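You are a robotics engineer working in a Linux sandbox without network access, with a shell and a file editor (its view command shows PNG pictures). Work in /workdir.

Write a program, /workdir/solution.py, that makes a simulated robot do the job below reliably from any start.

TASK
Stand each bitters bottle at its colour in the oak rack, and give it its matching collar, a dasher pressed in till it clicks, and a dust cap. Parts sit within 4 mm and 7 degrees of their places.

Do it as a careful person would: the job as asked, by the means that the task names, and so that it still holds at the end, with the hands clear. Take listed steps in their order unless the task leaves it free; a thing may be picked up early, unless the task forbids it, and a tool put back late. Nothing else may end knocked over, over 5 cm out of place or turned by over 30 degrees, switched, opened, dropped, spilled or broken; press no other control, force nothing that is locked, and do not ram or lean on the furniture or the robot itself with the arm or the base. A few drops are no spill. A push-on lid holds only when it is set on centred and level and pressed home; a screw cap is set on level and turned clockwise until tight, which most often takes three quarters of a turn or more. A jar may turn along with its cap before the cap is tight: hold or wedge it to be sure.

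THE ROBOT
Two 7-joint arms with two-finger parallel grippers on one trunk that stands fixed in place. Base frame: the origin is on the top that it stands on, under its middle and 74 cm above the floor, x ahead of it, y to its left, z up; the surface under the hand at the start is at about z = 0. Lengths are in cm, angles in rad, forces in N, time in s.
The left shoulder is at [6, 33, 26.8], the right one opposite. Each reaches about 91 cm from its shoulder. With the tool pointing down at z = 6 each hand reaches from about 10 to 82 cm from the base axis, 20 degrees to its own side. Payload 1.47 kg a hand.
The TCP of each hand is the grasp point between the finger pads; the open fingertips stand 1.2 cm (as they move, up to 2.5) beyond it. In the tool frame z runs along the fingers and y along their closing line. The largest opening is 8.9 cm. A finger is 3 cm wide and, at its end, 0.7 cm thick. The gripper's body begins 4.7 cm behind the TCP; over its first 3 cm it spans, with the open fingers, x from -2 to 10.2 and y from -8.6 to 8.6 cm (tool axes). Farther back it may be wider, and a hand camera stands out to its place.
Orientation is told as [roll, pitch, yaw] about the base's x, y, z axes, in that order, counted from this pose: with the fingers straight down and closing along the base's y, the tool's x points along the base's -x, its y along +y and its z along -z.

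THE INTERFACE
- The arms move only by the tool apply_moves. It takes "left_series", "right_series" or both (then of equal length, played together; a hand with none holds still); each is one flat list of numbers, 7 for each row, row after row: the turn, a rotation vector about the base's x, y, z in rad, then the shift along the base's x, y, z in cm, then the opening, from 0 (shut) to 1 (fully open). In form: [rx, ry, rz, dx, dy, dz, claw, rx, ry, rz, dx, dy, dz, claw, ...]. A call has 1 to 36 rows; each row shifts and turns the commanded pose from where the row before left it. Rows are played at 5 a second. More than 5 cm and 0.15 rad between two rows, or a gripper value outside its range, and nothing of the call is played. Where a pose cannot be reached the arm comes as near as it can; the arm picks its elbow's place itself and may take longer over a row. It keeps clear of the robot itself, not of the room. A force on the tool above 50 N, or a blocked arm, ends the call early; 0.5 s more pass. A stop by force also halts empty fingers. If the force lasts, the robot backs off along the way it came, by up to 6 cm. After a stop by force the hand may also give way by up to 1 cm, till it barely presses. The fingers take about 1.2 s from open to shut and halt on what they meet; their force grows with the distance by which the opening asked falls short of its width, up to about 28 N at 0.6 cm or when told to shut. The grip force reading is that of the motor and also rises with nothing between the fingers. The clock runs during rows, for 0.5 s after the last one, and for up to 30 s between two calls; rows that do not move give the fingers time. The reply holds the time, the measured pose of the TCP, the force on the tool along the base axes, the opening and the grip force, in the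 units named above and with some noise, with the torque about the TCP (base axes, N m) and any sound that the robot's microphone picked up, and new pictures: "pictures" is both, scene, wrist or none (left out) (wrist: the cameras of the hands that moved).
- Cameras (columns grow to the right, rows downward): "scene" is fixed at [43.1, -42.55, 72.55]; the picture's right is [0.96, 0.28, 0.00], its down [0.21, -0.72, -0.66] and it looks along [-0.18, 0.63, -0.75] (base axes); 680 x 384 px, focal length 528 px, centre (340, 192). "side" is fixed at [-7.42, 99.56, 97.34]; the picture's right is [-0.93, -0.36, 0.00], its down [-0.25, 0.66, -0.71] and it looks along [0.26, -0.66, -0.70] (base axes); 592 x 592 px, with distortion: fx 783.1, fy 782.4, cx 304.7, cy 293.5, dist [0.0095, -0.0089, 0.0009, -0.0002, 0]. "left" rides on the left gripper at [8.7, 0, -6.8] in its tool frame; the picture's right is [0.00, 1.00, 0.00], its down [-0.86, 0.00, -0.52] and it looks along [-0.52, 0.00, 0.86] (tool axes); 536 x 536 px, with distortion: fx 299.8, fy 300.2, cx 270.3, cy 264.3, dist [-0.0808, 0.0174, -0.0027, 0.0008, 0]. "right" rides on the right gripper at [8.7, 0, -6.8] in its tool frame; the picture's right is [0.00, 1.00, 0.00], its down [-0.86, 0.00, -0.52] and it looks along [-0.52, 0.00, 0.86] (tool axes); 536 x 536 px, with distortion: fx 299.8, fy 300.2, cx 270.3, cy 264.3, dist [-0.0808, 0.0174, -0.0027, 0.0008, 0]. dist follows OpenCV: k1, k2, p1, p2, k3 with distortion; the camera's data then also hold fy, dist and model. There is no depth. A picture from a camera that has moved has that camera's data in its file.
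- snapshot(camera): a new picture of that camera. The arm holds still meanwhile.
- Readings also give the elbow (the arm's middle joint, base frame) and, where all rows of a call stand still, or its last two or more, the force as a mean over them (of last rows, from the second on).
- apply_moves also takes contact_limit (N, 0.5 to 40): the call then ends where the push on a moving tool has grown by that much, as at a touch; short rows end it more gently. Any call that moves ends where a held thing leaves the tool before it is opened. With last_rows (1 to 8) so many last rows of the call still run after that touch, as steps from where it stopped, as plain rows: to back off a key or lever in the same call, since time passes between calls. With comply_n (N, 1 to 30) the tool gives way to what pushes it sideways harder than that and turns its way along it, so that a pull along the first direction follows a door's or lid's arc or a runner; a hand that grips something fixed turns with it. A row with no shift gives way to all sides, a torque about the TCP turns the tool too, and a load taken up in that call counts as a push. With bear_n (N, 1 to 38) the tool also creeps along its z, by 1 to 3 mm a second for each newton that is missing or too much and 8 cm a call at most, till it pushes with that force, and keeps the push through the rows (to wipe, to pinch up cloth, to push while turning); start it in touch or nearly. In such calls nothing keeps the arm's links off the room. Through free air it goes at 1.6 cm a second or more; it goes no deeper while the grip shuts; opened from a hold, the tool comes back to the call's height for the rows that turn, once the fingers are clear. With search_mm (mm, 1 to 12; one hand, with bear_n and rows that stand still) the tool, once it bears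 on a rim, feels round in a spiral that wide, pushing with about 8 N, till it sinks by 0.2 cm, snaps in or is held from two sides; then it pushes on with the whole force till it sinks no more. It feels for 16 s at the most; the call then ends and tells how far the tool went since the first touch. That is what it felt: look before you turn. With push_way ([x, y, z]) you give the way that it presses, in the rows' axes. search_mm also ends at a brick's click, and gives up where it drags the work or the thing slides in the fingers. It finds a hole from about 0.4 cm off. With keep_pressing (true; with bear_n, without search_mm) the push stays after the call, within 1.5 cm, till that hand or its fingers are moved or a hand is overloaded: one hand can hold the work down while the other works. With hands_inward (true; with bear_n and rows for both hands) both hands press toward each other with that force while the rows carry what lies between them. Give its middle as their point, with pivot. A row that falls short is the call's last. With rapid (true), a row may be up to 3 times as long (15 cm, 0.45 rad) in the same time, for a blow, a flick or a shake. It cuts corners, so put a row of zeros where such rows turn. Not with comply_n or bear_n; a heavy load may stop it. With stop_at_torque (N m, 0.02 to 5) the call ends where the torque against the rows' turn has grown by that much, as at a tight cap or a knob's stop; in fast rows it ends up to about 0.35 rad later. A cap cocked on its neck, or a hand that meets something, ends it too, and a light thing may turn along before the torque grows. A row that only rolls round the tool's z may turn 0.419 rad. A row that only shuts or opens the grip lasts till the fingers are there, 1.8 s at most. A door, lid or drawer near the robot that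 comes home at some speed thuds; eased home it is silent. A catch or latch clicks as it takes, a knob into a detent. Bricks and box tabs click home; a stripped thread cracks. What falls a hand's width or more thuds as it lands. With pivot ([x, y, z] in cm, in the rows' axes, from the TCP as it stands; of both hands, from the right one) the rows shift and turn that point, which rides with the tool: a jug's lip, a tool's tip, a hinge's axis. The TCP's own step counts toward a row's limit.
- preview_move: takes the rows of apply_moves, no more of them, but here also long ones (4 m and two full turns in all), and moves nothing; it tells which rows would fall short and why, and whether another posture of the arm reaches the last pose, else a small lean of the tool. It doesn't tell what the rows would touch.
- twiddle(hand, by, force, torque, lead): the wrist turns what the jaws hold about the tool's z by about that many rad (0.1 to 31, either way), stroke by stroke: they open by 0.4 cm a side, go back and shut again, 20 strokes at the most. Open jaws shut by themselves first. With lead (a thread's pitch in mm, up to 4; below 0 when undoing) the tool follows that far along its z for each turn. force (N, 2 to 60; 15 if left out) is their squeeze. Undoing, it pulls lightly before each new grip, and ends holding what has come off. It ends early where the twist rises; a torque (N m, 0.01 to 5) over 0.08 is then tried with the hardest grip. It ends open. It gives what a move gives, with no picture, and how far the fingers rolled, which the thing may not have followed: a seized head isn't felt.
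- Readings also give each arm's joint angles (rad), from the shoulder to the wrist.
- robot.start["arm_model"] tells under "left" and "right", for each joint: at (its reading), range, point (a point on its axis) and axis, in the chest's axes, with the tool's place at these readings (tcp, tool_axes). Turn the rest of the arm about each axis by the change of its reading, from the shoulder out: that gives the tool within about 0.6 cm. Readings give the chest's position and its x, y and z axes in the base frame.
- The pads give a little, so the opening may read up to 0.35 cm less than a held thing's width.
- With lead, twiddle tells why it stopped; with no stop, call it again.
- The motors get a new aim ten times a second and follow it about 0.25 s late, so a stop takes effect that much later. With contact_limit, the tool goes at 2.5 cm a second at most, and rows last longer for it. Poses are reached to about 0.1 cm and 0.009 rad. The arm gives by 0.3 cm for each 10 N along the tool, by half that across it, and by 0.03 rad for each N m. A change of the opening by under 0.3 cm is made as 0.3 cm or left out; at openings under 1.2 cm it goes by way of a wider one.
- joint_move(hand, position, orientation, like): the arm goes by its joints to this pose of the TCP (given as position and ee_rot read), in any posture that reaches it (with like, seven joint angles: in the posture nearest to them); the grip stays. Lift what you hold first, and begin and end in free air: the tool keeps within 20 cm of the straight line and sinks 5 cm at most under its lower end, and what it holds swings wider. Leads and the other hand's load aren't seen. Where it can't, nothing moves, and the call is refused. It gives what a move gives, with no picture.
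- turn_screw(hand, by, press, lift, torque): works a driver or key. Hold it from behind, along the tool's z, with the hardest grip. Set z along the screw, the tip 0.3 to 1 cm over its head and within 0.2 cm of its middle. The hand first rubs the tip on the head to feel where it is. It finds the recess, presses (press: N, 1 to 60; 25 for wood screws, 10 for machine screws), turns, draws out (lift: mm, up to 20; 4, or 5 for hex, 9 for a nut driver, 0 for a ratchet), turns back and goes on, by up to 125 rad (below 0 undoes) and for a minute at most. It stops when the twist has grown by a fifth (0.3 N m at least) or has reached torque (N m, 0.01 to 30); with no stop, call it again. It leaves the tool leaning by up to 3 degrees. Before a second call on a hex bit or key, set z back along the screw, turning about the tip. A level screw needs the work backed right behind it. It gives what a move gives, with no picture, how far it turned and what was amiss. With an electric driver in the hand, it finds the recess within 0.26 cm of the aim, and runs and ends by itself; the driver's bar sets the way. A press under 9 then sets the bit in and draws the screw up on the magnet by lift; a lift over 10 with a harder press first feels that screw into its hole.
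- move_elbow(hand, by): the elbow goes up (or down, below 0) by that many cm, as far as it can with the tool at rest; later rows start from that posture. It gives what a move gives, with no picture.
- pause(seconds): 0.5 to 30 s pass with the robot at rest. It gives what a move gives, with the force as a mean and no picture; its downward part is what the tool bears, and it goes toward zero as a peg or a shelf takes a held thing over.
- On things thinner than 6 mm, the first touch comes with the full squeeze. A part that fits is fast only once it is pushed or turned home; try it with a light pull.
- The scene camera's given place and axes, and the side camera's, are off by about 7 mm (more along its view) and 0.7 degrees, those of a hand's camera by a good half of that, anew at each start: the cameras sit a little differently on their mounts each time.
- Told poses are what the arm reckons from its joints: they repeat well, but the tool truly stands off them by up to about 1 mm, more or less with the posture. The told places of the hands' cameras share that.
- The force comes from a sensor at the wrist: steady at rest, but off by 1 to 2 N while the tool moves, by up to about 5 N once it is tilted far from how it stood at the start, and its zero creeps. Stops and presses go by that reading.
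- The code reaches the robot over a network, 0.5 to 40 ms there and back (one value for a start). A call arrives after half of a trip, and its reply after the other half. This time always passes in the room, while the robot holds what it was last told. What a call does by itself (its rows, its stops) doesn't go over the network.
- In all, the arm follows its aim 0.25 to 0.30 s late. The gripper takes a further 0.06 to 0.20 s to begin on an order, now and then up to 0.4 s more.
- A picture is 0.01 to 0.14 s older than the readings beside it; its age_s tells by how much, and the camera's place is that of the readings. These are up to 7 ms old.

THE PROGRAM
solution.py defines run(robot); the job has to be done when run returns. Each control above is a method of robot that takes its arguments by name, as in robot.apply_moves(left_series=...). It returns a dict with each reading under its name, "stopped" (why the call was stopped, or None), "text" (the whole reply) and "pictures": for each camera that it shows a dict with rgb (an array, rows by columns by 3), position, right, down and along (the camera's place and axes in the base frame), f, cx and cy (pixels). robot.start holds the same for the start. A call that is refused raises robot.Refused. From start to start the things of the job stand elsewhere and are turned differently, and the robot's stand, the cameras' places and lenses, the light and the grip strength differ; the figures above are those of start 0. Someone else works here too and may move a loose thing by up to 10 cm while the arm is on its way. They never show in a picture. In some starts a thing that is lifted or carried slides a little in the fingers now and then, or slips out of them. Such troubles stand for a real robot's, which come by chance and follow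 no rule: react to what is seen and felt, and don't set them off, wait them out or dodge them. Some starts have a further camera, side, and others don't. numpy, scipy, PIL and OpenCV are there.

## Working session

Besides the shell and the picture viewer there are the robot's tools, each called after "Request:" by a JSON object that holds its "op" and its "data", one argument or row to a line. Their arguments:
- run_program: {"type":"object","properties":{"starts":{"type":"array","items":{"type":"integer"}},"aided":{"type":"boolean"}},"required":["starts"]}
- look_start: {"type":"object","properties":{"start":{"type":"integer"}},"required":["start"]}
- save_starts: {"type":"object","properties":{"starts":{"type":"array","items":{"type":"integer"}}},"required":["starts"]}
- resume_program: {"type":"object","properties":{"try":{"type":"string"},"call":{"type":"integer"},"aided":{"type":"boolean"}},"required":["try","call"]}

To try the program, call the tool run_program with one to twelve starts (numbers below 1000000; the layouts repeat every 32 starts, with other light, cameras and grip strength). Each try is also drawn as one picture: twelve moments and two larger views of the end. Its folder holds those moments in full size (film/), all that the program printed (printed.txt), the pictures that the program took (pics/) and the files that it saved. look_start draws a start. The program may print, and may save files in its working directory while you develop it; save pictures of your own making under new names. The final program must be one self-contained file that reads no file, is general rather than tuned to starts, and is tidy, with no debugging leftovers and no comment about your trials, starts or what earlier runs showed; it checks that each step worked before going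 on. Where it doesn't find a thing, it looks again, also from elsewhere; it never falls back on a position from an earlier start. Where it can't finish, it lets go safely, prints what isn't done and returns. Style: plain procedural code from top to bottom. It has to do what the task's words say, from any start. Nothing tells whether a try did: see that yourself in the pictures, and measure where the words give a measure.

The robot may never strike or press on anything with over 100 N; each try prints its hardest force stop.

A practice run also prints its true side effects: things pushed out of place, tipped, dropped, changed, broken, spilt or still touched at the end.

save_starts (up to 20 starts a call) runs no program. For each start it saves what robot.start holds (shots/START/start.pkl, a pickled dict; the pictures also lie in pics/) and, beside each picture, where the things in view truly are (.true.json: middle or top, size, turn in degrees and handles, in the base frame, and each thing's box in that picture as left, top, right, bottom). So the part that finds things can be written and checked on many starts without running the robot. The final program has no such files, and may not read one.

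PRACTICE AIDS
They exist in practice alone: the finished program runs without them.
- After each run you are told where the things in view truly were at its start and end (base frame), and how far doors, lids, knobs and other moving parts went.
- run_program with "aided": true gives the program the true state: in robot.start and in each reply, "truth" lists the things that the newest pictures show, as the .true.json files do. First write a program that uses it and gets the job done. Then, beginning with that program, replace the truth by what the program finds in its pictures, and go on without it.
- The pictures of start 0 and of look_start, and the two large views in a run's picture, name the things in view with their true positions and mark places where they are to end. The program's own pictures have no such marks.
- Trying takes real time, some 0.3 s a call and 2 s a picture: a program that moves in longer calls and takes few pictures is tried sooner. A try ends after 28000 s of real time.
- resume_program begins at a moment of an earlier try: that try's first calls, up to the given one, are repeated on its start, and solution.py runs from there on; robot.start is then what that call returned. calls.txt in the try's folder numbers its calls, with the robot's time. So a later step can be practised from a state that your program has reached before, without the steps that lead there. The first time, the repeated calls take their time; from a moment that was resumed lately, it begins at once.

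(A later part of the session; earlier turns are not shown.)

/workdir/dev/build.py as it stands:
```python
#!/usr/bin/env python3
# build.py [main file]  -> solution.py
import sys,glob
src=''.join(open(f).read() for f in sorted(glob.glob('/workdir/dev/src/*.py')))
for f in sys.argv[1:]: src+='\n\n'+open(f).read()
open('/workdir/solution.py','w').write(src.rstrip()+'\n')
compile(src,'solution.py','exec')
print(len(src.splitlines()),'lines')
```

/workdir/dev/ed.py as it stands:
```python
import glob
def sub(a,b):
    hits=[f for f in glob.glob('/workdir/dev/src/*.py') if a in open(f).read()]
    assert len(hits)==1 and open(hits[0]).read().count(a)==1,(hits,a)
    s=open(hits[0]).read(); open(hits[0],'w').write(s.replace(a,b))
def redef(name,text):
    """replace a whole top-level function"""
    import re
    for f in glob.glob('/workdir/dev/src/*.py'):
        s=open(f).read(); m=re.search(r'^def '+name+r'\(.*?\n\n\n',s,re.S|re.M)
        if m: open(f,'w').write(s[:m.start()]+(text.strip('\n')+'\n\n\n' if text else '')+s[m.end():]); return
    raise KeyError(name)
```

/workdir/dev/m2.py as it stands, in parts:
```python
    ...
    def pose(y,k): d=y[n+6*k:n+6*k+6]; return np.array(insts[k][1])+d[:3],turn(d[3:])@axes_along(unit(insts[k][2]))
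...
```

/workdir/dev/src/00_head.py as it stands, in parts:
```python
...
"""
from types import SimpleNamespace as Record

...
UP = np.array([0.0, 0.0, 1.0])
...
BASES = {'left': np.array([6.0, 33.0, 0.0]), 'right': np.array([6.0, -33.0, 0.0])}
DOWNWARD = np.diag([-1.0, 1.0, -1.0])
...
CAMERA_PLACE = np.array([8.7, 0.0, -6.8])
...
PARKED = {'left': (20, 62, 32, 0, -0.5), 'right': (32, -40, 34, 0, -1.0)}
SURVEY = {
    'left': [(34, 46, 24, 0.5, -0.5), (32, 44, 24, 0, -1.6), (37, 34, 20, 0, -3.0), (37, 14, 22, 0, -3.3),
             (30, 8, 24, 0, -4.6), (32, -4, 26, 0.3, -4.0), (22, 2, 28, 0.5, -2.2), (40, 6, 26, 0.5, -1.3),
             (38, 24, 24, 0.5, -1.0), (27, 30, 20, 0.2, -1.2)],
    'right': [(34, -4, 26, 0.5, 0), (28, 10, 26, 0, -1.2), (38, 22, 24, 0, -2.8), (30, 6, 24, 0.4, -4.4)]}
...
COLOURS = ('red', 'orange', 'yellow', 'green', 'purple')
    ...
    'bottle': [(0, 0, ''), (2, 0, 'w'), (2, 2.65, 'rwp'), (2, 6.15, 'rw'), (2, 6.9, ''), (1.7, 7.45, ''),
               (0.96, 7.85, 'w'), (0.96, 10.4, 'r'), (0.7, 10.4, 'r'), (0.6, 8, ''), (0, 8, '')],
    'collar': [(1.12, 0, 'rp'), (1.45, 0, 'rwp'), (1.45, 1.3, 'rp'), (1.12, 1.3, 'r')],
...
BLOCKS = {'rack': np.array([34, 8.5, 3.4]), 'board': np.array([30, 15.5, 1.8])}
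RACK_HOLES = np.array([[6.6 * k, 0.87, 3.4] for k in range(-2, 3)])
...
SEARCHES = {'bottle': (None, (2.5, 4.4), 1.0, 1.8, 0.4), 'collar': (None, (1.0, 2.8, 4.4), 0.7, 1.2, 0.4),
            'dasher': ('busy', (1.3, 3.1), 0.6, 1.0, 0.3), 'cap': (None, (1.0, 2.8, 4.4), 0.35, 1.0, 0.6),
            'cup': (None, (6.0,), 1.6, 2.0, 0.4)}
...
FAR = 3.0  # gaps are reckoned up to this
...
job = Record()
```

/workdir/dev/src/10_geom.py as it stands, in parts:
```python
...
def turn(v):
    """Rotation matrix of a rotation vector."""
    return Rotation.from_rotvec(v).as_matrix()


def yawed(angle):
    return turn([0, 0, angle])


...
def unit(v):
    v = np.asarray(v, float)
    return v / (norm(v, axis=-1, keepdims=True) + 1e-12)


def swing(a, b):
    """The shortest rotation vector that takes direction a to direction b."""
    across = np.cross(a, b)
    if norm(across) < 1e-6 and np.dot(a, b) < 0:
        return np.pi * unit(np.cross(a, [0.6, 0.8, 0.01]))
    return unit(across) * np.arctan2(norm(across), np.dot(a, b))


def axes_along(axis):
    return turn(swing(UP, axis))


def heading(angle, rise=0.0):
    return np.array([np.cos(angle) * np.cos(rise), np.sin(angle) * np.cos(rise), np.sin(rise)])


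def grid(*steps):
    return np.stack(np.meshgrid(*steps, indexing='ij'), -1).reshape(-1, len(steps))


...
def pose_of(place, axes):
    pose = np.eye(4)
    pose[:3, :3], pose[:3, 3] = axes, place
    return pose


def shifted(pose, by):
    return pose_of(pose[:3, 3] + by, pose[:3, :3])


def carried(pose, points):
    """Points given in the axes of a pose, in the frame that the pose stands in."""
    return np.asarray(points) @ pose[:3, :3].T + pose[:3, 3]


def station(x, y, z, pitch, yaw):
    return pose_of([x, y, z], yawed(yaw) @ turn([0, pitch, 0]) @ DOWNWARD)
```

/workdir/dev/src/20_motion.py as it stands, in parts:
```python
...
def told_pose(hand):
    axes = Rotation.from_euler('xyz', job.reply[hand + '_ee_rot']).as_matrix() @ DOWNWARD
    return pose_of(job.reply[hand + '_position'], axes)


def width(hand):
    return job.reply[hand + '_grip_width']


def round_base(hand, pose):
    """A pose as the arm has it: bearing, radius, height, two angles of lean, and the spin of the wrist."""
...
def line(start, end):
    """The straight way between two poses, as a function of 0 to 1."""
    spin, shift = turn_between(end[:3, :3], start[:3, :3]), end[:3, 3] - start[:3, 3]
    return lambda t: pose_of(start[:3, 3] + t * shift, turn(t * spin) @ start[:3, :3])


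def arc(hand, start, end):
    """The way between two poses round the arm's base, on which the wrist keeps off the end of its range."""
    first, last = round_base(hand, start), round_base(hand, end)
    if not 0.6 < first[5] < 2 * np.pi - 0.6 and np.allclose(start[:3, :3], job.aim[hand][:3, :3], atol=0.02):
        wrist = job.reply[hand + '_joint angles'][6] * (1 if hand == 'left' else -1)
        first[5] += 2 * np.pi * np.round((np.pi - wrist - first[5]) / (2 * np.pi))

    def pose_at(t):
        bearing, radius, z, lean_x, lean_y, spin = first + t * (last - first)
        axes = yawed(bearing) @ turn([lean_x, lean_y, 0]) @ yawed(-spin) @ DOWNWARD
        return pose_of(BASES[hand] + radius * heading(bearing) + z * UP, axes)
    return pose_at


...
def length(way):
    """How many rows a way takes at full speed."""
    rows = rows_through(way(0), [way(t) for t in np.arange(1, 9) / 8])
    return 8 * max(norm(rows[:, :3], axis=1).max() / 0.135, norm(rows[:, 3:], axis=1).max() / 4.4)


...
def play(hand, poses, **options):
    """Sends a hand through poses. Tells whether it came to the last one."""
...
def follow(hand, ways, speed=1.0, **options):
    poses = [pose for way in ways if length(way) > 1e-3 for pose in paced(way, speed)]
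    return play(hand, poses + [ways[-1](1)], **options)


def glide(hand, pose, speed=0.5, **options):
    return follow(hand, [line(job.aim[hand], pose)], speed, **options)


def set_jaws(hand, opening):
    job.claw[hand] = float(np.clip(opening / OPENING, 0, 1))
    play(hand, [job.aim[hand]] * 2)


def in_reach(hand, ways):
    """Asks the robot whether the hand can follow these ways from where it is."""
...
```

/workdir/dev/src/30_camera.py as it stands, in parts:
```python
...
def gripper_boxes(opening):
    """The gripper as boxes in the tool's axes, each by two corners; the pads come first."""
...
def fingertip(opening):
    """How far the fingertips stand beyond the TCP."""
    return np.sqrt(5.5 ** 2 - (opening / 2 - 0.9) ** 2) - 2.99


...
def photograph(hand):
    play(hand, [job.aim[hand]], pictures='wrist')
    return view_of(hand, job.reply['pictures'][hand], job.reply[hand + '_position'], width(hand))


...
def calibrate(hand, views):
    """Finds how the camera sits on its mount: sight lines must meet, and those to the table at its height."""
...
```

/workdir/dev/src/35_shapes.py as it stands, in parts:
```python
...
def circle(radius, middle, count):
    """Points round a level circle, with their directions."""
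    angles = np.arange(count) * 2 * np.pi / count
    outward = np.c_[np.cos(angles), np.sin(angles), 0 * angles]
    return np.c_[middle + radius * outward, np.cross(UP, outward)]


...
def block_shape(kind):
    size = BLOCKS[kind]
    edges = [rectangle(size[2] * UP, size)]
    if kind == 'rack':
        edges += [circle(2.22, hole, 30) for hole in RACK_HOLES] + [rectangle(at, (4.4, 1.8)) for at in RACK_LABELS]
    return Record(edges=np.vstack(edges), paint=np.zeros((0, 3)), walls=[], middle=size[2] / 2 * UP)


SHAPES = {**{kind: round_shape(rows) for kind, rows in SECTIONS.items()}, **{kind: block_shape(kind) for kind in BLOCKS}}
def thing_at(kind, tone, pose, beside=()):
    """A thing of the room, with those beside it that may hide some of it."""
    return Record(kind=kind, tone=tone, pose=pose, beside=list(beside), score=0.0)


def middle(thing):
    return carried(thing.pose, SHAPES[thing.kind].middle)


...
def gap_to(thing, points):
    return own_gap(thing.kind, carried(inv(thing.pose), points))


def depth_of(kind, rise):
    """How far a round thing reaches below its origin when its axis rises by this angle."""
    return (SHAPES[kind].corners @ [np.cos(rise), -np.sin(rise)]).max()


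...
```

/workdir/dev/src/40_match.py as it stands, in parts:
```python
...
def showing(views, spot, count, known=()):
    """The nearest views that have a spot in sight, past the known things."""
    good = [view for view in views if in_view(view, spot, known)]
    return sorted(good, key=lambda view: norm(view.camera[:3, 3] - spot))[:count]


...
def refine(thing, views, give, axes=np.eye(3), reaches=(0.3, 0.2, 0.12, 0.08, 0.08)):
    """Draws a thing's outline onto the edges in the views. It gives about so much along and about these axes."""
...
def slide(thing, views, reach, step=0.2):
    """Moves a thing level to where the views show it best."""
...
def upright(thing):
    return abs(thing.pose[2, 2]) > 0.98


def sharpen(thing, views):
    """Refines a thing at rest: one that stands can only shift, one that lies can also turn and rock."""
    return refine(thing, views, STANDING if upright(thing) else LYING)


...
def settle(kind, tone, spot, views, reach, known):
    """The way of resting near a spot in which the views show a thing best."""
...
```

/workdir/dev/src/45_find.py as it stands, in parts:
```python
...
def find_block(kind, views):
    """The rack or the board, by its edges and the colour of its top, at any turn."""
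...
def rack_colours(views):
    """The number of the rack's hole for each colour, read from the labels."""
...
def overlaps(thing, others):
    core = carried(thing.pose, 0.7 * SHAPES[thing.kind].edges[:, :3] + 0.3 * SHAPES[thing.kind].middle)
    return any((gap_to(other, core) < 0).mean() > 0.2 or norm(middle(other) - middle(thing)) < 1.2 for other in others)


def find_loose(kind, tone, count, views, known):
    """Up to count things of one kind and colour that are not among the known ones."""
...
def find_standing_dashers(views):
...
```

View /workdir/dev/a.png

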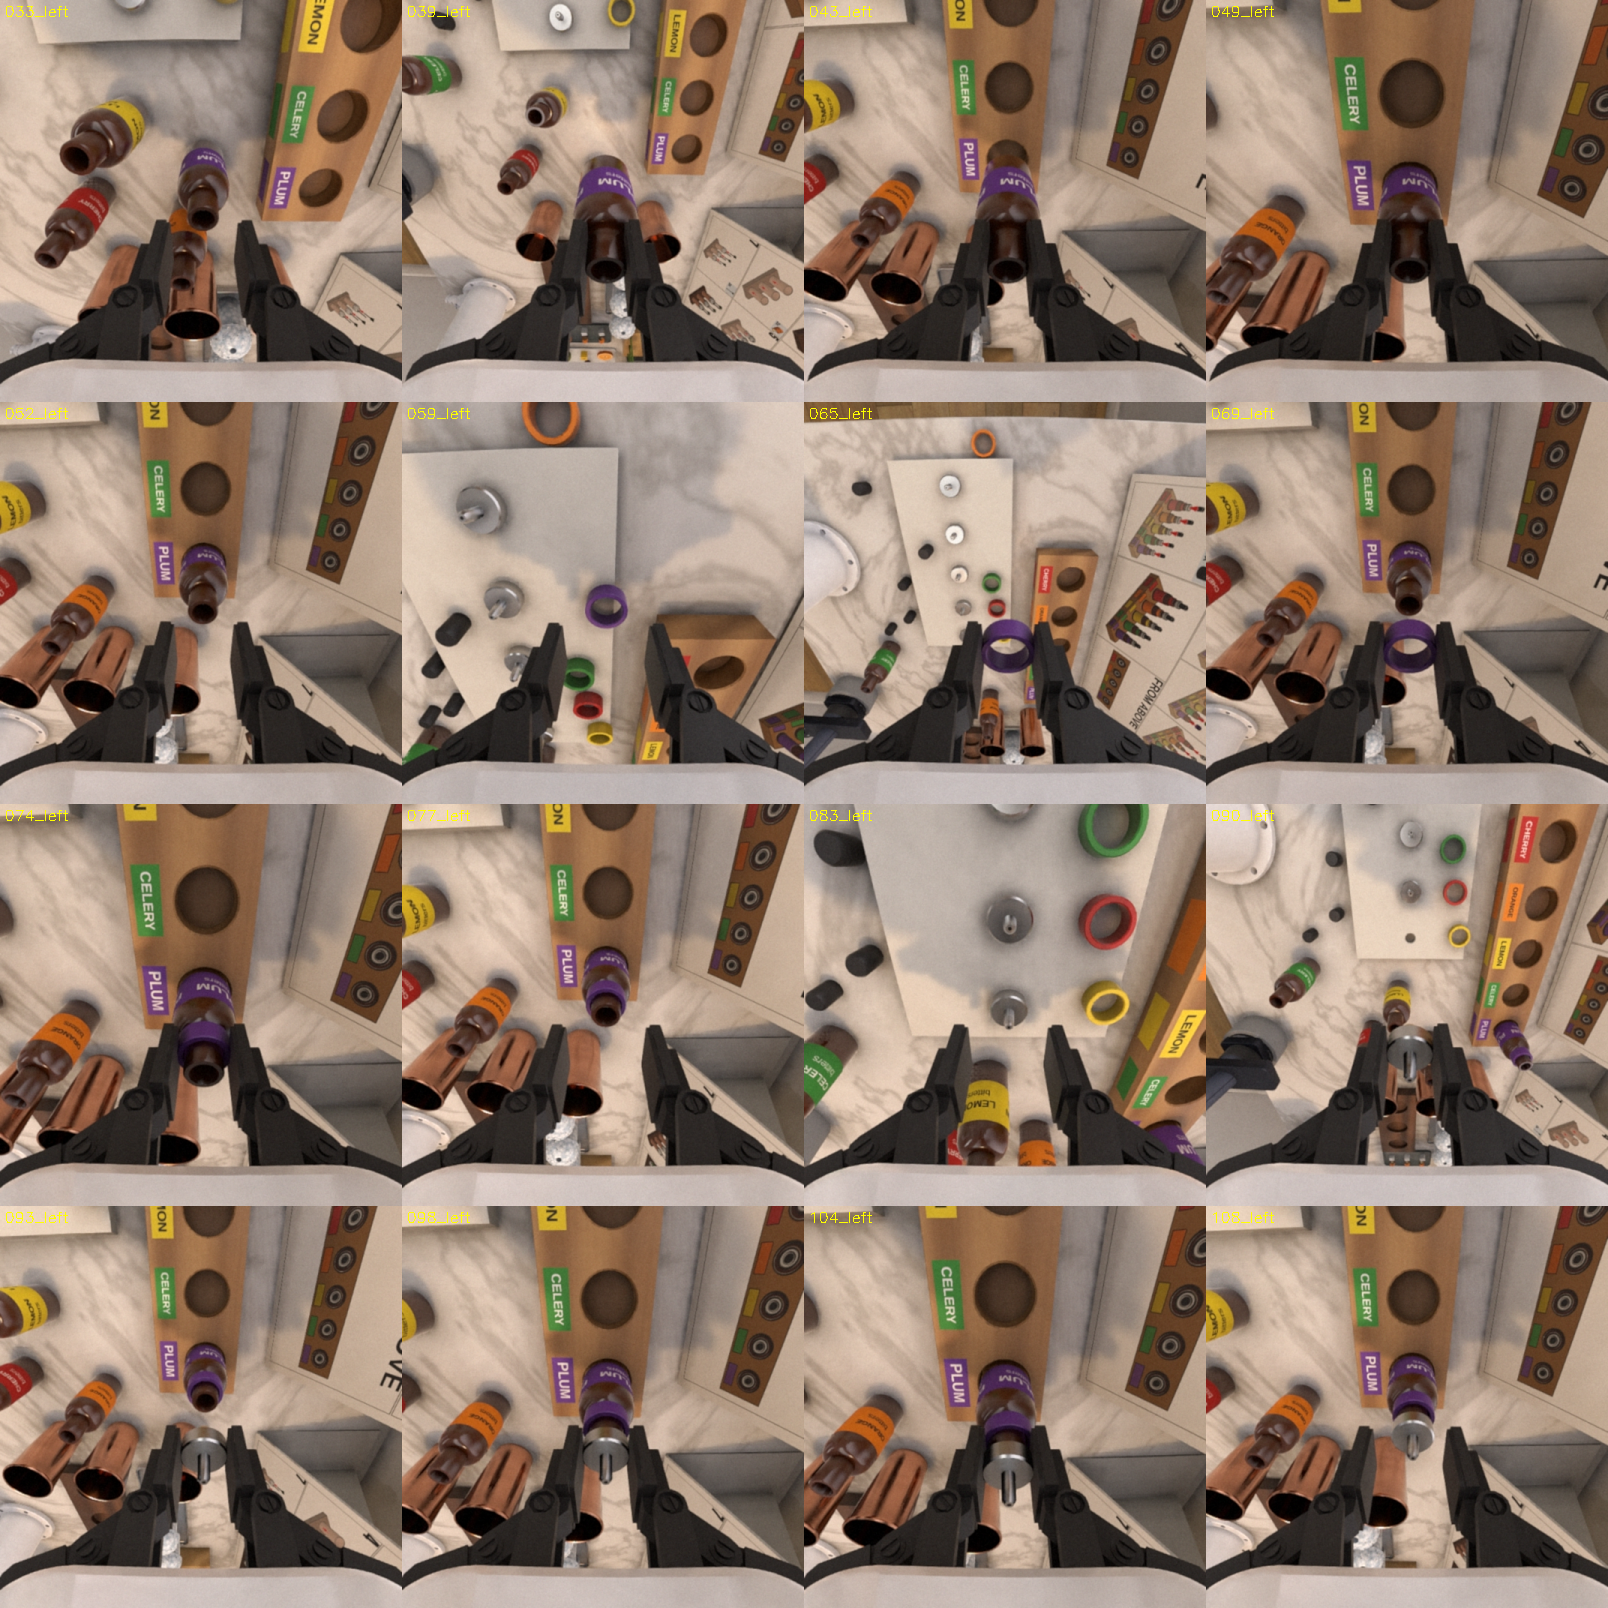

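```bash
cd /workdir; cat > dev/src/50_plan.py <<'EOF'
# ---------------------------------------------------------------- planning ways and holds


def skin(opening, boxes=slice(None)):
    """Points on the gripper; a fourth number tells how much room each needs besides."""
    points = []
    for number, (low, high) in list(enumerate(gripper_boxes(opening)))[boxes]:
        step, room = (0.5, 0) if number < 4 else (1.0, 0.2) if number < 10 else (1.5, 0.6)
        box = grid(*[np.linspace(a, b, int(np.ceil((b - a) / step)) + 1) for a, b in zip(low, high)])
        box = box[((box == low) | (box == high)).any(1)]
        points.append(np.c_[box, np.full(len(box), room)])
    return np.vstack(points)


def laden(opening, part, grip):
    """Points on the gripper and on the part that it holds."""
    rings = np.vstack([circle(r, z * UP, 10)[:, :3] for r, z in SHAPES[part.kind].corners])
    return np.vstack([skin(opening), np.c_[carried(grip, rings), np.zeros(len(rings))]])


def everything(but=None):
    things = [*job.blocks.values(), *job.loose, *(part for stack in job.stacks.values() for part in stack)]
    return [thing for thing in things if thing is not but]


def room_at(poses, body, things):
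    """For each pose of the tool, the least gap between points of the gripper and the room."""
    poses = np.array(poses)
    points = body[:, :3] @ poses[:, :3, :3].transpose(0, 2, 1) + poses[:, None, :3, 3]
    x, y, z = np.moveaxis(points, -1, 0)
    sheet = (job.sheet + 0.575 * z - x) * 0.867
    gaps = np.min([z, sheet] + [np.hypot(x - px, y - py) - radius for px, py, radius in COLUMNS], axis=0)
    for thing in things:
        (cx, cy, cz), reach = middle(thing), SHAPES[thing.kind].radius + FAR
        near = (abs(x - cx) < reach) & (abs(y - cy) < reach) & (z < cz + min(reach, 8.5))
        if near.any():
            gaps[near] = np.minimum(gaps[near], gap_to(thing, points[near]))
    return np.minimum((gaps - body[:, 3]).min(1), FAR)


def strain(hand, pose):
    """How awkward a pose is for an arm: zero when easy, infinite when plainly out of reach."""
    bearing, _, _, lean_x, lean_y, spin = round_base(hand, pose)
    along = pose[:3, 2]
    outward = unit(heading(bearing) - (heading(bearing) @ along) * along)
    span = norm(pose[:3, 3] - 24.7 * along - 7.6 * outward - BASES[hand] - 26.8 * UP)
    if not 13.5 < span < 63.5 or abs(spin - np.pi) > np.pi - 0.35:
        return np.inf
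    return (0.25 * max(0, 17 - span) + 0.15 * max(0, span - 58) + 0.6 * max(0, abs(spin - np.pi) - 2)
            + 0.5 * abs(lean_x) + 0.8 * np.hypot(lean_x, lean_y))


def route(hand, start, end, body, things):
    """Ways from one pose to another that pass clear of the things: up, across and down. None if there are none."""
    def raised(pose, height):
        return shifted(pose, max(0, height - pose[2, 3]) * UP)

    bearing, _, _, _, _, spin = (round_base(hand, start) + round_base(hand, end)) / 2
    aside = pose_of(BASES[hand] + 33 * heading(bearing) + 27 * UP, yawed(bearing - spin) @ DOWNWARD)
    for height, stops in [(height, []) for height in range(8, 33, 3)] + [(22, [aside]), (28, [aside])]:
        corners = [raised(start, height), *stops, raised(end, height)]
        across = [arc(hand, a, b) for a, b in zip(corners, corners[1:])]
        poses = [way(t) for way in across for t in np.linspace(0, 1, int(1.5 * length(way)) + 3)]
        gaps = room_at(poses, body, things)
        if gaps.min() > 1.5 or (height > 20 and gaps.min() > min(gaps[0], gaps[-1], 1.0) - 0.1):
            return [line(start, corners[0]), *across, line(corners[-1], end)]
    return None


def backed(pose, distance):
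    return shifted(pose, -distance * pose[:3, 2])


def flipped(part):
    """The same round thing, taken the other way up."""
    over = pose_of(2 * SHAPES[part.kind].middle, turn([np.pi, 0, 0]))
    return thing_at(part.kind, part.tone, part.pose @ over, part.beside)


def tool_axes(closing, along):
    return np.array([np.cross(closing, along), closing, along]).T


def stances(part):
    """The ways for the jaws to stand round a part: the tool's axes, the width, and the line that the pads touch."""
    axis, found = part.pose[:3, 2], []
    level = job.blocks['board'].pose[:3, 0] if upright(part) else unit(np.cross(axis, UP))
    for size, low, high in GRIPS[part.kind]:
        for roll, slant in grid(np.arange(24) * np.pi / 12, np.arange(-12, 12) * np.pi / 12):
            closing = turn(roll * axis) @ level
            found.append((tool_axes(closing, turn(slant * closing) @ -axis), size, np.linspace(low, high, 12)))
    if part.kind in ('collar', 'cap') and not upright(part):
        centre = SHAPES[part.kind].middle[2]
        for side, slant in grid([-1, 1], np.arange(-4, 5) * np.pi / 12):
            along = turn(slant * axis) @ np.cross(axis, level)
            found.append((tool_axes(side * axis, along * np.sign(-along[2])), 2 * centre, np.full(12, centre)))
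    return [(axes, size, touch) for axes, size, touch in found if axes[2, 2] < -0.45 and abs(axes[2, 1]) < 0.55]


def holds(hand, part):
    """The holds on a part that leave the fingers room, best first. A grip is the part's pose in the tool's axes."""
    others = [thing for thing in everything(but=part) if norm(middle(thing) - middle(part)) < SHAPES[thing.kind].radius + 9]
    offsets, found = grid([0, -0.4, 0.4, -0.75, 0.75, -1.1, 1.1], [0.05, 0.22, 0.4, 0.7, 1.0]), []
    pads = lru_cache(None)(lambda opening: skin(opening, slice(4)))
    for axes, size, touch in stances(part):
        centre, axis = carried(part.pose, touch.mean() * UP), part.pose[:3, 2] @ axes
        places = centre - offsets[:, :1] * axes[:, 0] + (offsets[:, 1:] - fingertip(size)) * axes[:, 2]
        tools = np.array([pose_of(place, axes) for place in places])
        awkward = strain(hand, tools[0])
        x, z = ((touch - touch.mean()) * axis[k] + sign * offsets[:, [column]] for k, sign, column in ((0, 1, 0), (2, -1, 1)))
        cover = ((abs(x) < 1.42) & (z < 0)).mean(1) * np.ptp(touch) if np.ptp(touch) else offsets[:, 1] + 0.2
        costs = awkward + 0.4 * abs(offsets[:, 0]) + 1.2 * np.maximum(0, 1.3 - cover) + 0.3 * np.arccos(-axis[2].clip(-1, 1))
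        fit = (cover > 0.5) & np.isfinite(costs)
        if fit.any():
            tools, costs = tools[fit], costs[fit] + (size > 3)
            shut = gap_to(part, pads(size + 0.5)[:, :3] @ axes.T + tools[:, None, :3, 3]).min(1) > 0.1
            for spare, dearer in ((1.4, 0), (0.6, 0.5)):
                gaps = np.minimum(room_at(tools, pads(size + spare), others), room_at(tools, pads(size), others))
                found += [Record(cost=cost + dearer + 2.5 * max(0, 0.3 - gap), tool=tool, grip=inv(tool) @ part.pose,
                                 size=size, opening=size + spare, stance=axes.tobytes())
                          for tool, cost, gap, good in zip(tools, costs, gaps, shut) if good and gap > 0.1]
    return sorted(found, key=lambda hold: hold.cost)


def seat_poses(seat):
    """The poses in which a part may go onto its seat, each with a cost."""
    return [(0, pose_of(seat, yawed(spin))) for spin in np.arange(24) * np.pi / 12]


def resting_poses(part):
    """The poses in which a part may be put down on a free spot of the table, each with a cost."""
    spots = grid(np.arange(20, 39, 2), np.arange(-10, 30, 2), [1])
    rings = spots[:, None] + np.vstack([circle(radius, 0, 16)[:, :3] for radius in (2.5, 5, 7.5)])
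    crowding = sum((gap_to(thing, rings) < 1) @ np.repeat([9, 3, 1], 16) for thing in everything(but=part))
    spot = spots[np.argmin(crowding + 0.3 * norm(spots - [31, 10, 0], axis=1))]
    poses = []
    for cost, rise in enumerate(LAY_DOWN[part.kind]):
        for bearing, roll in grid(np.arange(1 if rise > 1.5 else 8) * np.pi / 4, np.arange(24) * np.pi / 12):
            axes = axes_along(heading(bearing, rise)) @ yawed(roll)
            x, y, _ = spot - axes @ SHAPES[part.kind].middle
            poses.append((0.5 * cost, pose_of([x, y, depth_of(part.kind, rise)], axes)))
    return poses


def endings(hand, part, hold, goals):
    """The poses of the tool that bring a held part to a goal and leave the gripper room, best first."""
    tools = [(cost, pose @ inv(hold.grip)) for cost, pose in goals]
    spin = round_base(hand, hold.tool)[5]
    tools = [(cost + strain(hand, tool) + 0.1 * abs(round_base(hand, tool)[5] - spin), tool)
             for cost, tool in tools if tool[2, 2] < -0.2 and abs(tool[2, 1]) < 0.3]
    tools = sorted([entry for entry in tools if entry[0] < np.inf], key=lambda entry: entry[0])[:24]
    if not tools:
        return []
    poses, others = [shifted(tool, SLACK[part.kind] * UP) for _, tool in tools], everything(but=part)
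    gaps = np.minimum(room_at(poses, skin(hold.size), others), room_at(poses, skin(hold.opening), others))
    return [tools[k][1] for k in np.argsort([cost for cost, _ in tools] + np.maximum(0, 0.6 - gaps)) if gaps[k] > 0.05]


def plan_move(hand, part, goals, lift):
    """A hold on a part and the ways to take it to a goal, arriving so high above it. None if there is none."""
    tries, others = {}, everything(but=part)
    found = holds(hand, part) + (holds(hand, flipped(part)) if part.kind == 'collar' and not upright(part) else [])
    asked = 0
    for hold in sorted(found, key=lambda hold: hold.cost):
        tries[hold.stance] = tries.get(hold.stance, 0) + 1
        if tries[hold.stance] > 12 or asked > 40:
            continue
        above = backed(hold.tool, HOVER)
        ends = endings(hand, part, hold, goals)
        if not ends or room_at([hold.tool, backed(hold.tool, 1), backed(hold.tool, 2.5), above], skin(hold.opening), others).min() < 0.1:
            continue
        tries[hold.stance], asked = 99, asked + 1
        there = route(hand, job.aim[hand], above, skin(hold.opening), everything())
        if not there or not in_reach(hand, there + [line(above, hold.tool)]):
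            continue
        for end in ends[:4]:
            back = route(hand, shifted(hold.tool, 2 * UP), shifted(end, lift * UP), laden(hold.size, part, hold.grip), others)
            if back and in_reach(hand, there + [line(above, hold.tool), line(hold.tool, back[0](1))] + back[1:-1] + [line(back[-1](0), end)]):
                hold.there, hold.end = there, end
                return hold
    return None


EOF
cat > dev/src/60_look.py <<'EOF'
# ---------------------------------------------------------------- looking


def go_to(hand, pose, speed=1.0):
    """Takes a hand, with what it holds, to a pose over the things. Tells whether it came there."""
    load = job.load
    body = laden(load.size, load.part, load.grip) if load else skin(width(hand))
    ways = route(hand, job.aim[hand], pose, body, everything())
    return bool(ways) and follow(hand, ways, speed)


def lift_elbow(hand):
    if abs(job.reply[hand + '_joint angles'][2]) > 0.5:
        try:
            job.reply = job.robot.move_elbow(hand=hand, by=15)
        except job.robot.Refused:
            pass


def look_from(hand, stations):
    views = [photograph(hand) for place in stations if go_to(hand, station(*place))]
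    lift_elbow(hand)
    return views


def look_round(hand, spot, distance, count, but=None):
    """Pictures of a spot from several sides, with the fingertips about so far from it."""
    others, options, views, sides = everything(but), [], [], []
    for pitch, yaw in grid([-0.45, -0.2, 0.1, 0.4], np.arange(16) * np.pi / 8):
        tool = backed(station(*spot, pitch, yaw), distance + 1.5)
        ray = carried(tool, CAMERA_PLACE) - spot
        if all(gap_to(thing, spot + np.outer(np.arange(1, 12, 0.5), unit(ray))).min() > 0.2 for thing in others):
            options.append((strain(hand, tool), unit(ray), tool))
    body = skin(width(hand))
    options = [option for option in options if option[0] < np.inf and room_at([option[2]], body, everything())[0] > 1.5]
    for _ in range(15):
        if len(views) == count or not options:
            break
        options.sort(key=lambda option: option[0] + sum(4 * max(0, option[1] @ side - 0.2) for side in sides))
        _, side, tool = options.pop(0)
        ways = route(hand, job.aim[hand], tool, body, everything())
        if ways and in_reach(hand, ways) and follow(hand, ways):
            views.append(photograph(hand))
            sides.append(side)
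    return views


def shown(thing, views):
    """Whether the views show a thing about where it was; it is moved to where they show it."""
    views = showing(views, middle(thing), 6, [other for other in everything(but=thing) if other.kind != 'cap'])
    thing.beside = [other for other in everything(but=thing) if gap_to(other, middle(thing)) < 2]
    return sharpen(slide(thing, views, 0.4, 0.1), views).score > SEARCHES[thing.kind][4]


def forget(thing):
    job.loose = [other for other in job.loose if other is not thing]


def wanted():
    """How many loose things of each kind and colour are neither known nor fitted."""
    have = [(thing.kind, thing.tone) for thing in everything() + ([job.load.part] if job.load else [])]
    return {sort: count - have.count(sort) for sort, count in STOCK.items() if count > have.count(sort)}


def take_stock(views):
    """Finds the loose things that are not known."""
    for (kind, tone), count in wanted().items():
        if kind == 'dasher':
            standing = [dasher for dasher in find_standing_dashers(views) if not overlaps(dasher, job.loose)]
            job.loose += standing[:count]
            count -= len(standing)
        if count > 0:
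            job.loose += find_loose(kind, tone, count, views, everything())


def survey():
    """Looks over the whole table and brings all that is known about it up to date."""
    change_to('left')
    views = look_from('left', SURVEY['left'])
    if 'left' not in job.calibrated and calibrate('left', views):
        job.calibrated.add('left')
    before = job.blocks.get('rack')
    job.blocks = {kind: find_block(kind, views) for kind in BLOCKS}
    job.sheet, job.holes = job.blocks['rack'].pose[0, 3] + 5.5, rack_colours(views)
    for stack in job.stacks.values():
        for part in stack:
            moved = carried(job.blocks['rack'].pose @ inv(before.pose), part.pose[:3, 3])
            part.pose = pose_of([*moved[:2], part.pose[2, 3]], np.eye(3))
    job.loose = [thing for thing in job.loose if shown(thing, views)]
    take_stock(views)


def change_to(hand):
    """Gets the other hand out of this one's way."""
    other = 'right' if hand == 'left' else 'left'
    if norm(job.aim[other][:3, 3] - PARKED[other][:3]) > 1:
        go_to(other, station(*PARKED[other]))


def examine(hand, part):
    """Looks closely at a part that doesn't stand upright, to tell just how it lies. Tells whether it is there."""
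    views = look_round(hand, middle(part), 5, 3, but=part)
    if views:
        closer = settle(part.kind, part.tone, middle(part), views, 0.6, everything(but=part))
        part.pose, part.score, part.views = closer.pose, closer.score, views
    return part.score > SEARCHES[part.kind][4]


EOF
cat > dev/src/70_job.py <<'EOF'
# ---------------------------------------------------------------- handling the parts


def aim_finely(hand, pose):
    """Goes to a pose and takes out what the arm is off by."""
    arrived = glide(hand, pose, 0.4)
    for _ in range(2):
        off = pose[:3, 3] - told_pose(hand)[:3, 3]
        if arrived and norm(off) > 0.04:
            arrived = play(hand, [shifted(job.aim[hand], 0.8 * off)])
    return arrived


def feel_down(hand, way, speed):
    """Moves until the hand touches something. Tells whether it did."""
    return not glide(hand, shifted(job.aim[hand], way), speed / 22, contact_limit=4)


def holding(hand):
    return abs(width(hand) - job.load.size) < 0.35


def pick(hand, part, hold):
    """Takes a part as planned, after a last look at it. Tells whether it is in the hand."""
    set_jaws(hand, hold.opening)
    if not follow(hand, hold.there):
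        return False
    before = part.pose
    if not shown(part, [photograph(hand)] + ([] if upright(part) else part.views)):
        forget(part)
        return False
    tool = part.pose @ inv(before) @ hold.tool
    if aim_finely(hand, backed(tool, HOVER - 1.2)) and not feel_down(hand, (HOVER - 1.2) * tool[:3, 2], 2.0):
        set_jaws(hand, 0)
        grip = inv(told_pose(hand)) @ tool @ hold.grip
        grip = pose_of(grip[:3, 3] * [1, 0, 1] + hold.grip[:3, 3] * [0, 1, 0], hold.grip[:3, :3])
        job.load = Record(part=part, size=hold.size, grip=grip)
    forget(part)
    if job.load and holding(hand) and glide(hand, shifted(job.aim[hand], 2 * UP), 0.3) and holding(hand):
        return True
    let_go(hand, hold.opening)
    return False


def let_go(hand, opening):
    job.load = None
    set_jaws(hand, opening)
    glide(hand, backed(job.aim[hand], HOVER + 1))


def check_grip(hand, view):
    """Measures how the part sits between the pads, where it may have slid or turned."""
    load = job.load
    held = thing_at(load.part.kind, load.part.tone, view.tool @ load.grip)
    refine(held, [view], (0.1, 0.02, 0.3, 0.005, 0.05, 0.005), view.tool[:3, :3])
    trace('grip', held=held, view=view, was=view.tool @ load.grip)
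    return held


def seat_of(kind, colour):
    """Where the origin of a part belongs."""
    stack = job.stacks[colour]
    x, y, _ = stack[0].pose[:3, 3] if stack else carried(job.blocks['rack'].pose, RACK_HOLES[job.holes[colour]])
    return np.array([x, y, SEATS[kind]])


def check_seat(colour, view, held):
    """Looks at what a part is to go on, and follows small shifts of it. Tells whether it is there."""
    stack, rack = job.stacks[colour], job.blocks['rack']
    target = rack if not stack else stack[-1] if stack[-1].kind == 'dasher' else stack[0]
    target.beside, before = [held] + [thing for thing in [rack] + stack if thing is not target], target.pose
    refine(target, [view], (0.15, 0.15, 0.01, 1e-4, 1e-4, 1e-4 if stack else 0.005))
    trace('seat', target=target, view=view, was=before)
    for part in stack:
        part.pose = pose_of([*target.pose[:2, 3], part.pose[2, 3]], np.eye(3))
    return target.score > 0.3


def tool_for(hand, place):
    """The pose of the tool, near its present one, in which the held part stands upright at a place."""
    axes = (job.aim[hand] @ job.load.grip)[:3, :3]
    return pose_of(place, turn(swing(axes[:, 2], UP)) @ axes) @ inv(job.load.grip)


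def insert(hand, colour):
    """Lowers the held part onto its seat, trying a little to the side when it meets a rim."""
    kind = job.load.part.kind
    for number, aside in enumerate(PROBES):
        if number % 4 == 0:
            glide(hand, tool_for(hand, seat_of(kind, colour) + (ENTRIES[kind] + HOVER) * UP))
            view = photograph(hand)
            if not holding(hand) or not check_seat(colour, view, check_grip(hand, view)):
                return False
        seat = seat_of(kind, colour)
        aim_finely(hand, tool_for(hand, seat + aside + (ENTRIES[kind] + 0.5) * UP))
        feel_down(hand, -(ENTRIES[kind] + 1.1) * UP, 0.9)
        height = (told_pose(hand) @ job.load.grip)[2, 3] - seat[2]
        trace('probe', kind=kind, number=number, height=height)
        if not holding(hand):
            return False
        if height < 0.45 * ENTRIES[kind]:
            return True
        glide(hand, shifted(job.aim[hand], (ENTRIES[kind] + 0.5 - height) * UP), 0.3)
    return False


def heard_click():
    return any(line.startswith('heard') and ('snap' in line or 'click' in line) for line in job.reply['text'].splitlines())


def press_home(hand, top):
    """Presses a dasher in with the fingertips on its flange, whose top is about there. Tells whether it clicked."""
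    tool = job.aim[hand]
    axes = turn(swing(tool[:3, 2], -UP)) @ tool[:3, :3]
    over = pose_of(top + (fingertip(1.2) + 0.6) * UP, axes)
    if not go_to(hand, shifted(over, 3 * UP)):
        return False
    set_jaws(hand, 1.25)
    aim_finely(hand, over)
    free = np.array(job.reply[hand + '_force'])
    feel_down(hand, -1.5 * UP, 0.9)
    clicked = heard_click()
    for _ in range(16):
        force = np.array(job.reply[hand + '_force']) - free
        if clicked or force[2] > 40:
            break
        play(hand, [shifted(job.aim[hand], [0.012 * force[0], 0.012 * force[1], -0.14])])
        clicked = heard_click()
        trace('press', force=force, clicked=clicked, at=told_pose(hand)[:3, 3])
    glide(hand, shifted(over, HOVER * UP), 0.3)
    return clicked


def sits(kind, colour, views):
    """The part as the views show it on its seat; None if they don't."""
    seat = seat_of(kind, colour)
    part = thing_at(kind, PART_TONES.get(kind, colour), pose_of(seat, np.eye(3)), [job.blocks['rack']] + job.stacks[colour])
    refine(part, views, (0.15, 0.15, 0.03 if kind == 'bottle' else 0.2, 0.01, 0.01, 1e-4))
    trace('sits', target=part, view=views[0], was=pose_of(seat, np.eye(3)))
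    good = part.score > 0.3 and norm(part.pose[:3, 3] - seat) < 0.4
    part.pose = pose_of([*part.pose[:2, 3], seat[2]] if kind == 'bottle' else seat, np.eye(3))
    return part if good else None


def put_down(hand, tool):
    """Puts the held part on the table, with the tool in this pose."""
    load = job.load
    if go_to(hand, shifted(tool, 2 * UP), 0.6) and holding(hand):
        feel_down(hand, -2.4 * UP, 0.9)
    place = carried(told_pose(hand) @ load.grip, SHAPES[load.part.kind].middle)
    let_go(hand, load.size + 1.6)
    return place


def look_for(spot):
    """Searches round a spot for the things that are missing."""
    change_to('left')
    views = look_round('left', np.array([spot[0], spot[1], 2.0]), 17, 4)
    if len(views) > 1:
        job.loose = [thing for thing in job.loose if len(showing(views, middle(thing), 2, everything(but=thing))) < 2 or shown(thing, views)]
        take_stock(views)


def bring_nearer(part):
    """Moves a part to where it is easy to take, with whichever hand can. Tells whether one could."""
    for hand in BASES:
        change_to(hand)
        if hand == 'right':
            views = look_from(hand, SURVEY[hand][:1 if hand in job.calibrated else None])
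            if hand not in job.calibrated and calibrate(hand, views):
                job.calibrated.add(hand)
        hold = plan_move(hand, part, resting_poses(part), 2)
        if hold:
            look_for(put_down(hand, hold.end) if pick(hand, part, hold) else middle(part))
            return True
    change_to('left')
    return False


def fit(kind, colour):
    """Finds a part of this kind for one bottle and fits it. Tells whether it sits."""
    hand, tone, passed = 'left', PART_TONES.get(kind, colour), []
    for attempt in range(10):
        parts = [thing for thing in job.loose if (thing.kind, thing.tone) == (kind, tone)]
        if not parts:
            survey()
            continue
        part = min(parts, key=lambda part: (sum(part is other for other in passed), not upright(part), -part.score))
        passed.append(part)
        trace('try', kind=kind, colour=colour, attempt=attempt, part=part)
        if not upright(part) and not examine(hand, part):
            forget(part)
            look_for(middle(part))
            continue
        lift_elbow(hand)
        hold = plan_move(hand, part, seat_poses(seat_of(kind, colour)), ENTRIES[kind] + HOVER)
        trace('plan', hold=hold)
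        if not hold:
            bring_nearer(part)
            continue
        if not pick(hand, part, hold):
            look_for(middle(part))
            continue
        seated = go_to(hand, shifted(hold.end, (ENTRIES[kind] + HOVER) * UP), 0.7) and insert(hand, colour)
        if not seated and holding(hand):
            put_down(hand, endings(hand, part, hold, resting_poses(part))[0])
            survey()
            continue
        let_go(hand, hold.opening)
        fitted = seated and sits(kind, colour, [photograph(hand)])
        if fitted:
            job.stacks[colour].append(fitted)
            return kind != 'dasher' or press_home(hand, fitted.pose[:3, 3] + 0.95 * UP)
        survey()
    return False


def run(robot):
    job.robot, job.reply, job.load = robot, robot.start, None
    job.aim, job.claw = {hand: told_pose(hand) for hand in BASES}, {hand: 1.0 for hand in BASES}
    job.white = {hand: np.float32([200, 200, 200]) for hand in BASES}
    job.mount, job.calibrated = {hand: np.zeros(6) for hand in BASES}, set()
    job.blocks, job.loose, job.stacks, job.sheet = {}, [], {colour: [] for colour in COLOURS}, 52.0
    survey()
    for level, kind in enumerate(SEATS):
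        for colour in reversed(COLOURS):
            if len(job.stacks[colour]) == level and not fit(kind, colour):
                print(f'Not done: the {kind} for {colour}.')
    go_to('left', station(*SURVEY['left'][-1]))


EOF
python3 - <<'EOF'
exec(open('/workdir/dev/ed.py').read())
sub("from types import","from functools import lru_cache\nfrom types import")
sub("SIGHT = ",'''# What is to be found, by kind and colour.
PART_TONES = {'dasher': 'cork', 'cap': 'black'}
STOCK = {**{('bottle', colour): 1 for colour in COLOURS}, ('cup', 'copper'): 3,
         **{('collar', colour): 1 for colour in COLOURS}, ('cap', 'black'): 5, ('dasher', 'cork'): 5}

# Handling. Where the pads may go: the width there, and from where to where along the axis.
GRIPS = {'bottle': [(2.04, 8.2, 10.4), (4.0, 3.0, 6.6)], 'collar': [(2.9, 0, 1.3)], 'dasher': [(2.6, 0, 0.95)],
         'cap': [(1.7, 0.7, 2.1)]}
SEATS = {'bottle': 1.2, 'collar': 9.25, 'dasher': 11.6, 'cap': 12.55}  # heights of the fitted parts' origins
ENTRIES = {'bottle': 2.2, 'collar': 2.35, 'dasher': 1.18, 'cap': 1.7}  # how far above that they begin to go in
SLACK = {'bottle': 0.0, 'collar': 0.4, 'dasher': 0.15, 'cap': 0.25}  # how far above it they may be let go
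LAY_DOWN = {'bottle': (np.pi / 2,), 'collar': (np.pi / 2, 0), 'dasher': (0,), 'cap': (np.pi / 2, 0, -0.6)}
PROBES = [np.zeros(3)] + [radius * np.array([np.cos(angle), np.sin(angle), 0]) for radius, angles in (
    (0.14, np.array([0, 2, 4, 1, 3, 5]) * np.pi / 3), (0.28, np.arange(9) * 8 * np.pi / 9)) for angle in angles]
HOVER = 4.0
COLUMNS = [(6, 33, 5.5), (6, -33, 5.5), (-1, 0, 6.5)]  # the arms' bases and the mast between them: x, y, radius

SIGHT = ''')
sub("(0.96, 7.85, 'w'), (0.96, 10.4, 'r')","(0.98, 7.95, 'w'), (0.98, 10.4, 'r')")
sub("middle=size[2] / 2 * UP)","middle=size[2] / 2 * UP,\n                  radius=norm(size) / 2)")
sub("beside=list(beside), score=0.0)","beside=list(beside), score=0.0, views=[])")
EOF
cat > dev/x_dev.py <<'EOF'
import pickle, time, traceback, os
LOG=open('trace.txt','w'); RAW=[]; EV=[]; LAST={}
def out(*a):
    print(f"[{job.reply['t']:.0f}|{NCALL[0]}]",*a,file=LOG); LOG.flush()
def fmt(v):
    if isinstance(v,np.ndarray): return str(np.round(v,2).tolist()).replace(' ','')
    if isinstance(v,float): return f'{v:.2f}'
    if isinstance(v,Record) and hasattr(v,'kind'): return f"{v.kind}/{v.tone}@{fmt(middle(v))}a{fmt(v.pose[:3,2]) if v.pose[2,2]<.999 else ''}s{v.score:.2f}"
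    if isinstance(v,Record) and hasattr(v,'stance'): return f"cost{v.cost:.2f} z{fmt(v.tool[:3,2])} x{fmt(v.tool[:3,0])} grip{fmt(v.grip[:3,3])}{fmt(v.grip[:3,2])} w{v.size}/{v.opening:.1f} endz{fmt(v.end[:3,2])} x{fmt(v.end[:3,0])}"
    return str(v)
def trace(tag,**k):
    view=k.pop('view',None); was=k.pop('was',None); t=k.get('held') or k.get('target')
    if was is not None:
        A=view.tool[:3,:3] if tag=='grip' else np.eye(3)
        k['d']=(middle(t)-carried(was,SHAPES[t.kind].middle))@A; k['r']=np.degrees(swing(was[:3,2],t.pose[:3,2])@A).round(0)
        EV.append((tag,view.n,t.kind,t.tone,t.pose.copy(),was.copy(),[(b.kind,b.tone,b.pose.copy()) for b in t.beside]))
    out(tag,*[f'{a}={fmt(b)}' for a,b in k.items()])
NCALL=[0]
class Spy:
    def __init__(s,r): s.r=r; s.start=r.start; s.Refused=r.Refused
    def __getattr__(s,n):
        def f(**k):
            r=getattr(s.r,n)(**k); NCALL[0]+=1
            if n=='preview_move':
                bad=[v for a,v in r.items() if 'fall short' in a]
                if bad: out('  preview',str(bad)[:150])
                return r
            extra=[l[:110] for l in r['text'].split('\n') if not l.startswith(('left_','right_','t:','chest','left joints','right joints')) and 'as much as was asked' not in l]
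            if extra: out('  !',n,extra,'w',r.get('left_grip_width'))
            for t in r.get('truth') or []:
                LAST.setdefault(t['name'],[])
            return r
        return f
_view_of=view_of
def view_of(hand,picture,place,opening):
    v=_view_of(hand,picture,place,opening); v.n=len(RAW)
    RAW.append(dict(hand=hand,picture={**picture,'rgb':cv2.imencode('.png',picture['rgb'])[1]},place=place,opening=opening,call=NCALL[0],t=job.reply['t'],truth=job.reply.get('truth'))); return v
def wrap(name,post=None):
    g=globals(); f=g[name]
    def w(*a,**k):
        t=time.time(); n=len(RAW); r=f(*a,**k); out(name,f'views{n}-{len(RAW)} {time.time()-t:.0f}s',post(r,*a) if post else ''); return r
    g[name]=w
def world(): return [(t.kind,t.tone,t.pose.copy()) for t in everything()]
def _s(r,*a):
    EV.append(('world',len(RAW),world())); return 'wanted '+str(wanted())+' odd: '+' '.join(fmt(t) for t in job.loose if not t.pose[2,2]>.98)
wrap('survey',_s); wrap('look_for',_s); wrap('examine',lambda r,h,p:fmt(p)); wrap('bring_nearer',lambda r,p:r); wrap('pick',lambda r,h,p,hold:f'{r} {fmt(p)} w{width(h)}')
_run=run
def run(robot):
    t=time.time()
    try: _run(Spy(robot))
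    except Exception: out('CRASH',traceback.format_exc()); print(traceback.format_exc()[-600:])
    out('end',round(time.time()-t),{c:len(s) for c,s in job.stacks.items()})
    pickle.dump(dict(raw=RAW,ev=EV,mount=job.mount),open('log.pkl','wb'))
EOF
python3 dev/build.py dev/x_dev.py
```

```text
1303 lines
```

Request:
{"op": "run_program", "data": {
  "starts": [1],
  "aided": true
}}

```text
start 1: the program ran to its end; ended at 849 s after 507 calls; force stops 0; side effects: none; picture: runs/010_start1/film.png
truly, at the start (base frame, cm): oak bitters rack middle [44.5, 17.9, 1.7], turned -91.0 degrees; red bitters bottle middle [22.3, 2.4, 5.2], turned -119.0 degrees; red collar middle [34.5, 25.5, 2.5], turned -90.0 degrees; black dust cap middle [16.7, 43.4, 1.1], turned -177.0 degrees; orange bitters bottle middle [32.4, 0.1, 5.2], turned -109.0 degrees; orange collar middle [33.2, 48.1, 0.7], turned 17.0 degrees; black dust cap middle [24.7, 35.2, 2.9], turned 104.0 degrees; yellow bitters bottle middle [27.1, 10.4, 5.2], turned -43.0 degrees; yellow collar middle [35.6, 20.1, 2.5], turned -36.0 degrees; black dust cap middle [19.5, 29.2, 1.1], turned -67.0 degrees; green bitters bottle middle [12.7, 14.2, 5.2], turned -4.0 degrees; green collar middle [33.8, 30.1, 2.5], turned 19.0 degrees; black dust cap middle [18.9, 22.6, 1.1], turned 68.0 degrees; purple bitters bottle middle [34.0, 6.4, 5.2], turned -89.0 degrees; purple collar middle [36.2, 37.1, 2.5], turned -72.0 degrees; black dust cap middle [14.6, 19.8, 1.1], turned 45.0 degrees
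truly, at the end (base frame, cm): oak bitters rack middle [44.5, 17.9, 1.7], turned -91.0 degrees; red bitters bottle middle [45.6, 31.2, 6.4], turned -59.0 degrees; red collar middle [45.7, 31.1, 9.9], turned -74.0 degrees; black dust cap middle [45.3, 11.3, 13.7], turned 108.0 degrees; orange bitters bottle middle [45.5, 24.5, 6.4], turned -64.0 degrees; orange collar middle [45.6, 24.5, 9.9], turned -29.0 degrees; black dust cap middle [45.6, 24.6, 13.7], turned 89.0 degrees; yellow bitters bottle middle [45.5, 17.9, 6.4], turned -13.0 degrees; yellow collar middle [45.5, 17.9, 9.9], turned -36.0 degrees; black dust cap middle [45.2, 4.7, 13.7], turned -97.0 degrees; green bitters bottle middle [45.3, 11.3, 6.4], turned 41.0 degrees; green collar middle [45.4, 11.2, 9.9], turned -12.0 degrees; black dust cap middle [45.4, 18.0, 13.7], turned 68.0 degrees; purple bitters bottle middle [45.2, 4.7, 6.4], turned -75.0 degrees; purple collar middle [45.3, 4.7, 9.9], turned -116.0 degrees; black dust cap middle [45.6, 31.2, 13.7], turned 106.0 degrees
```

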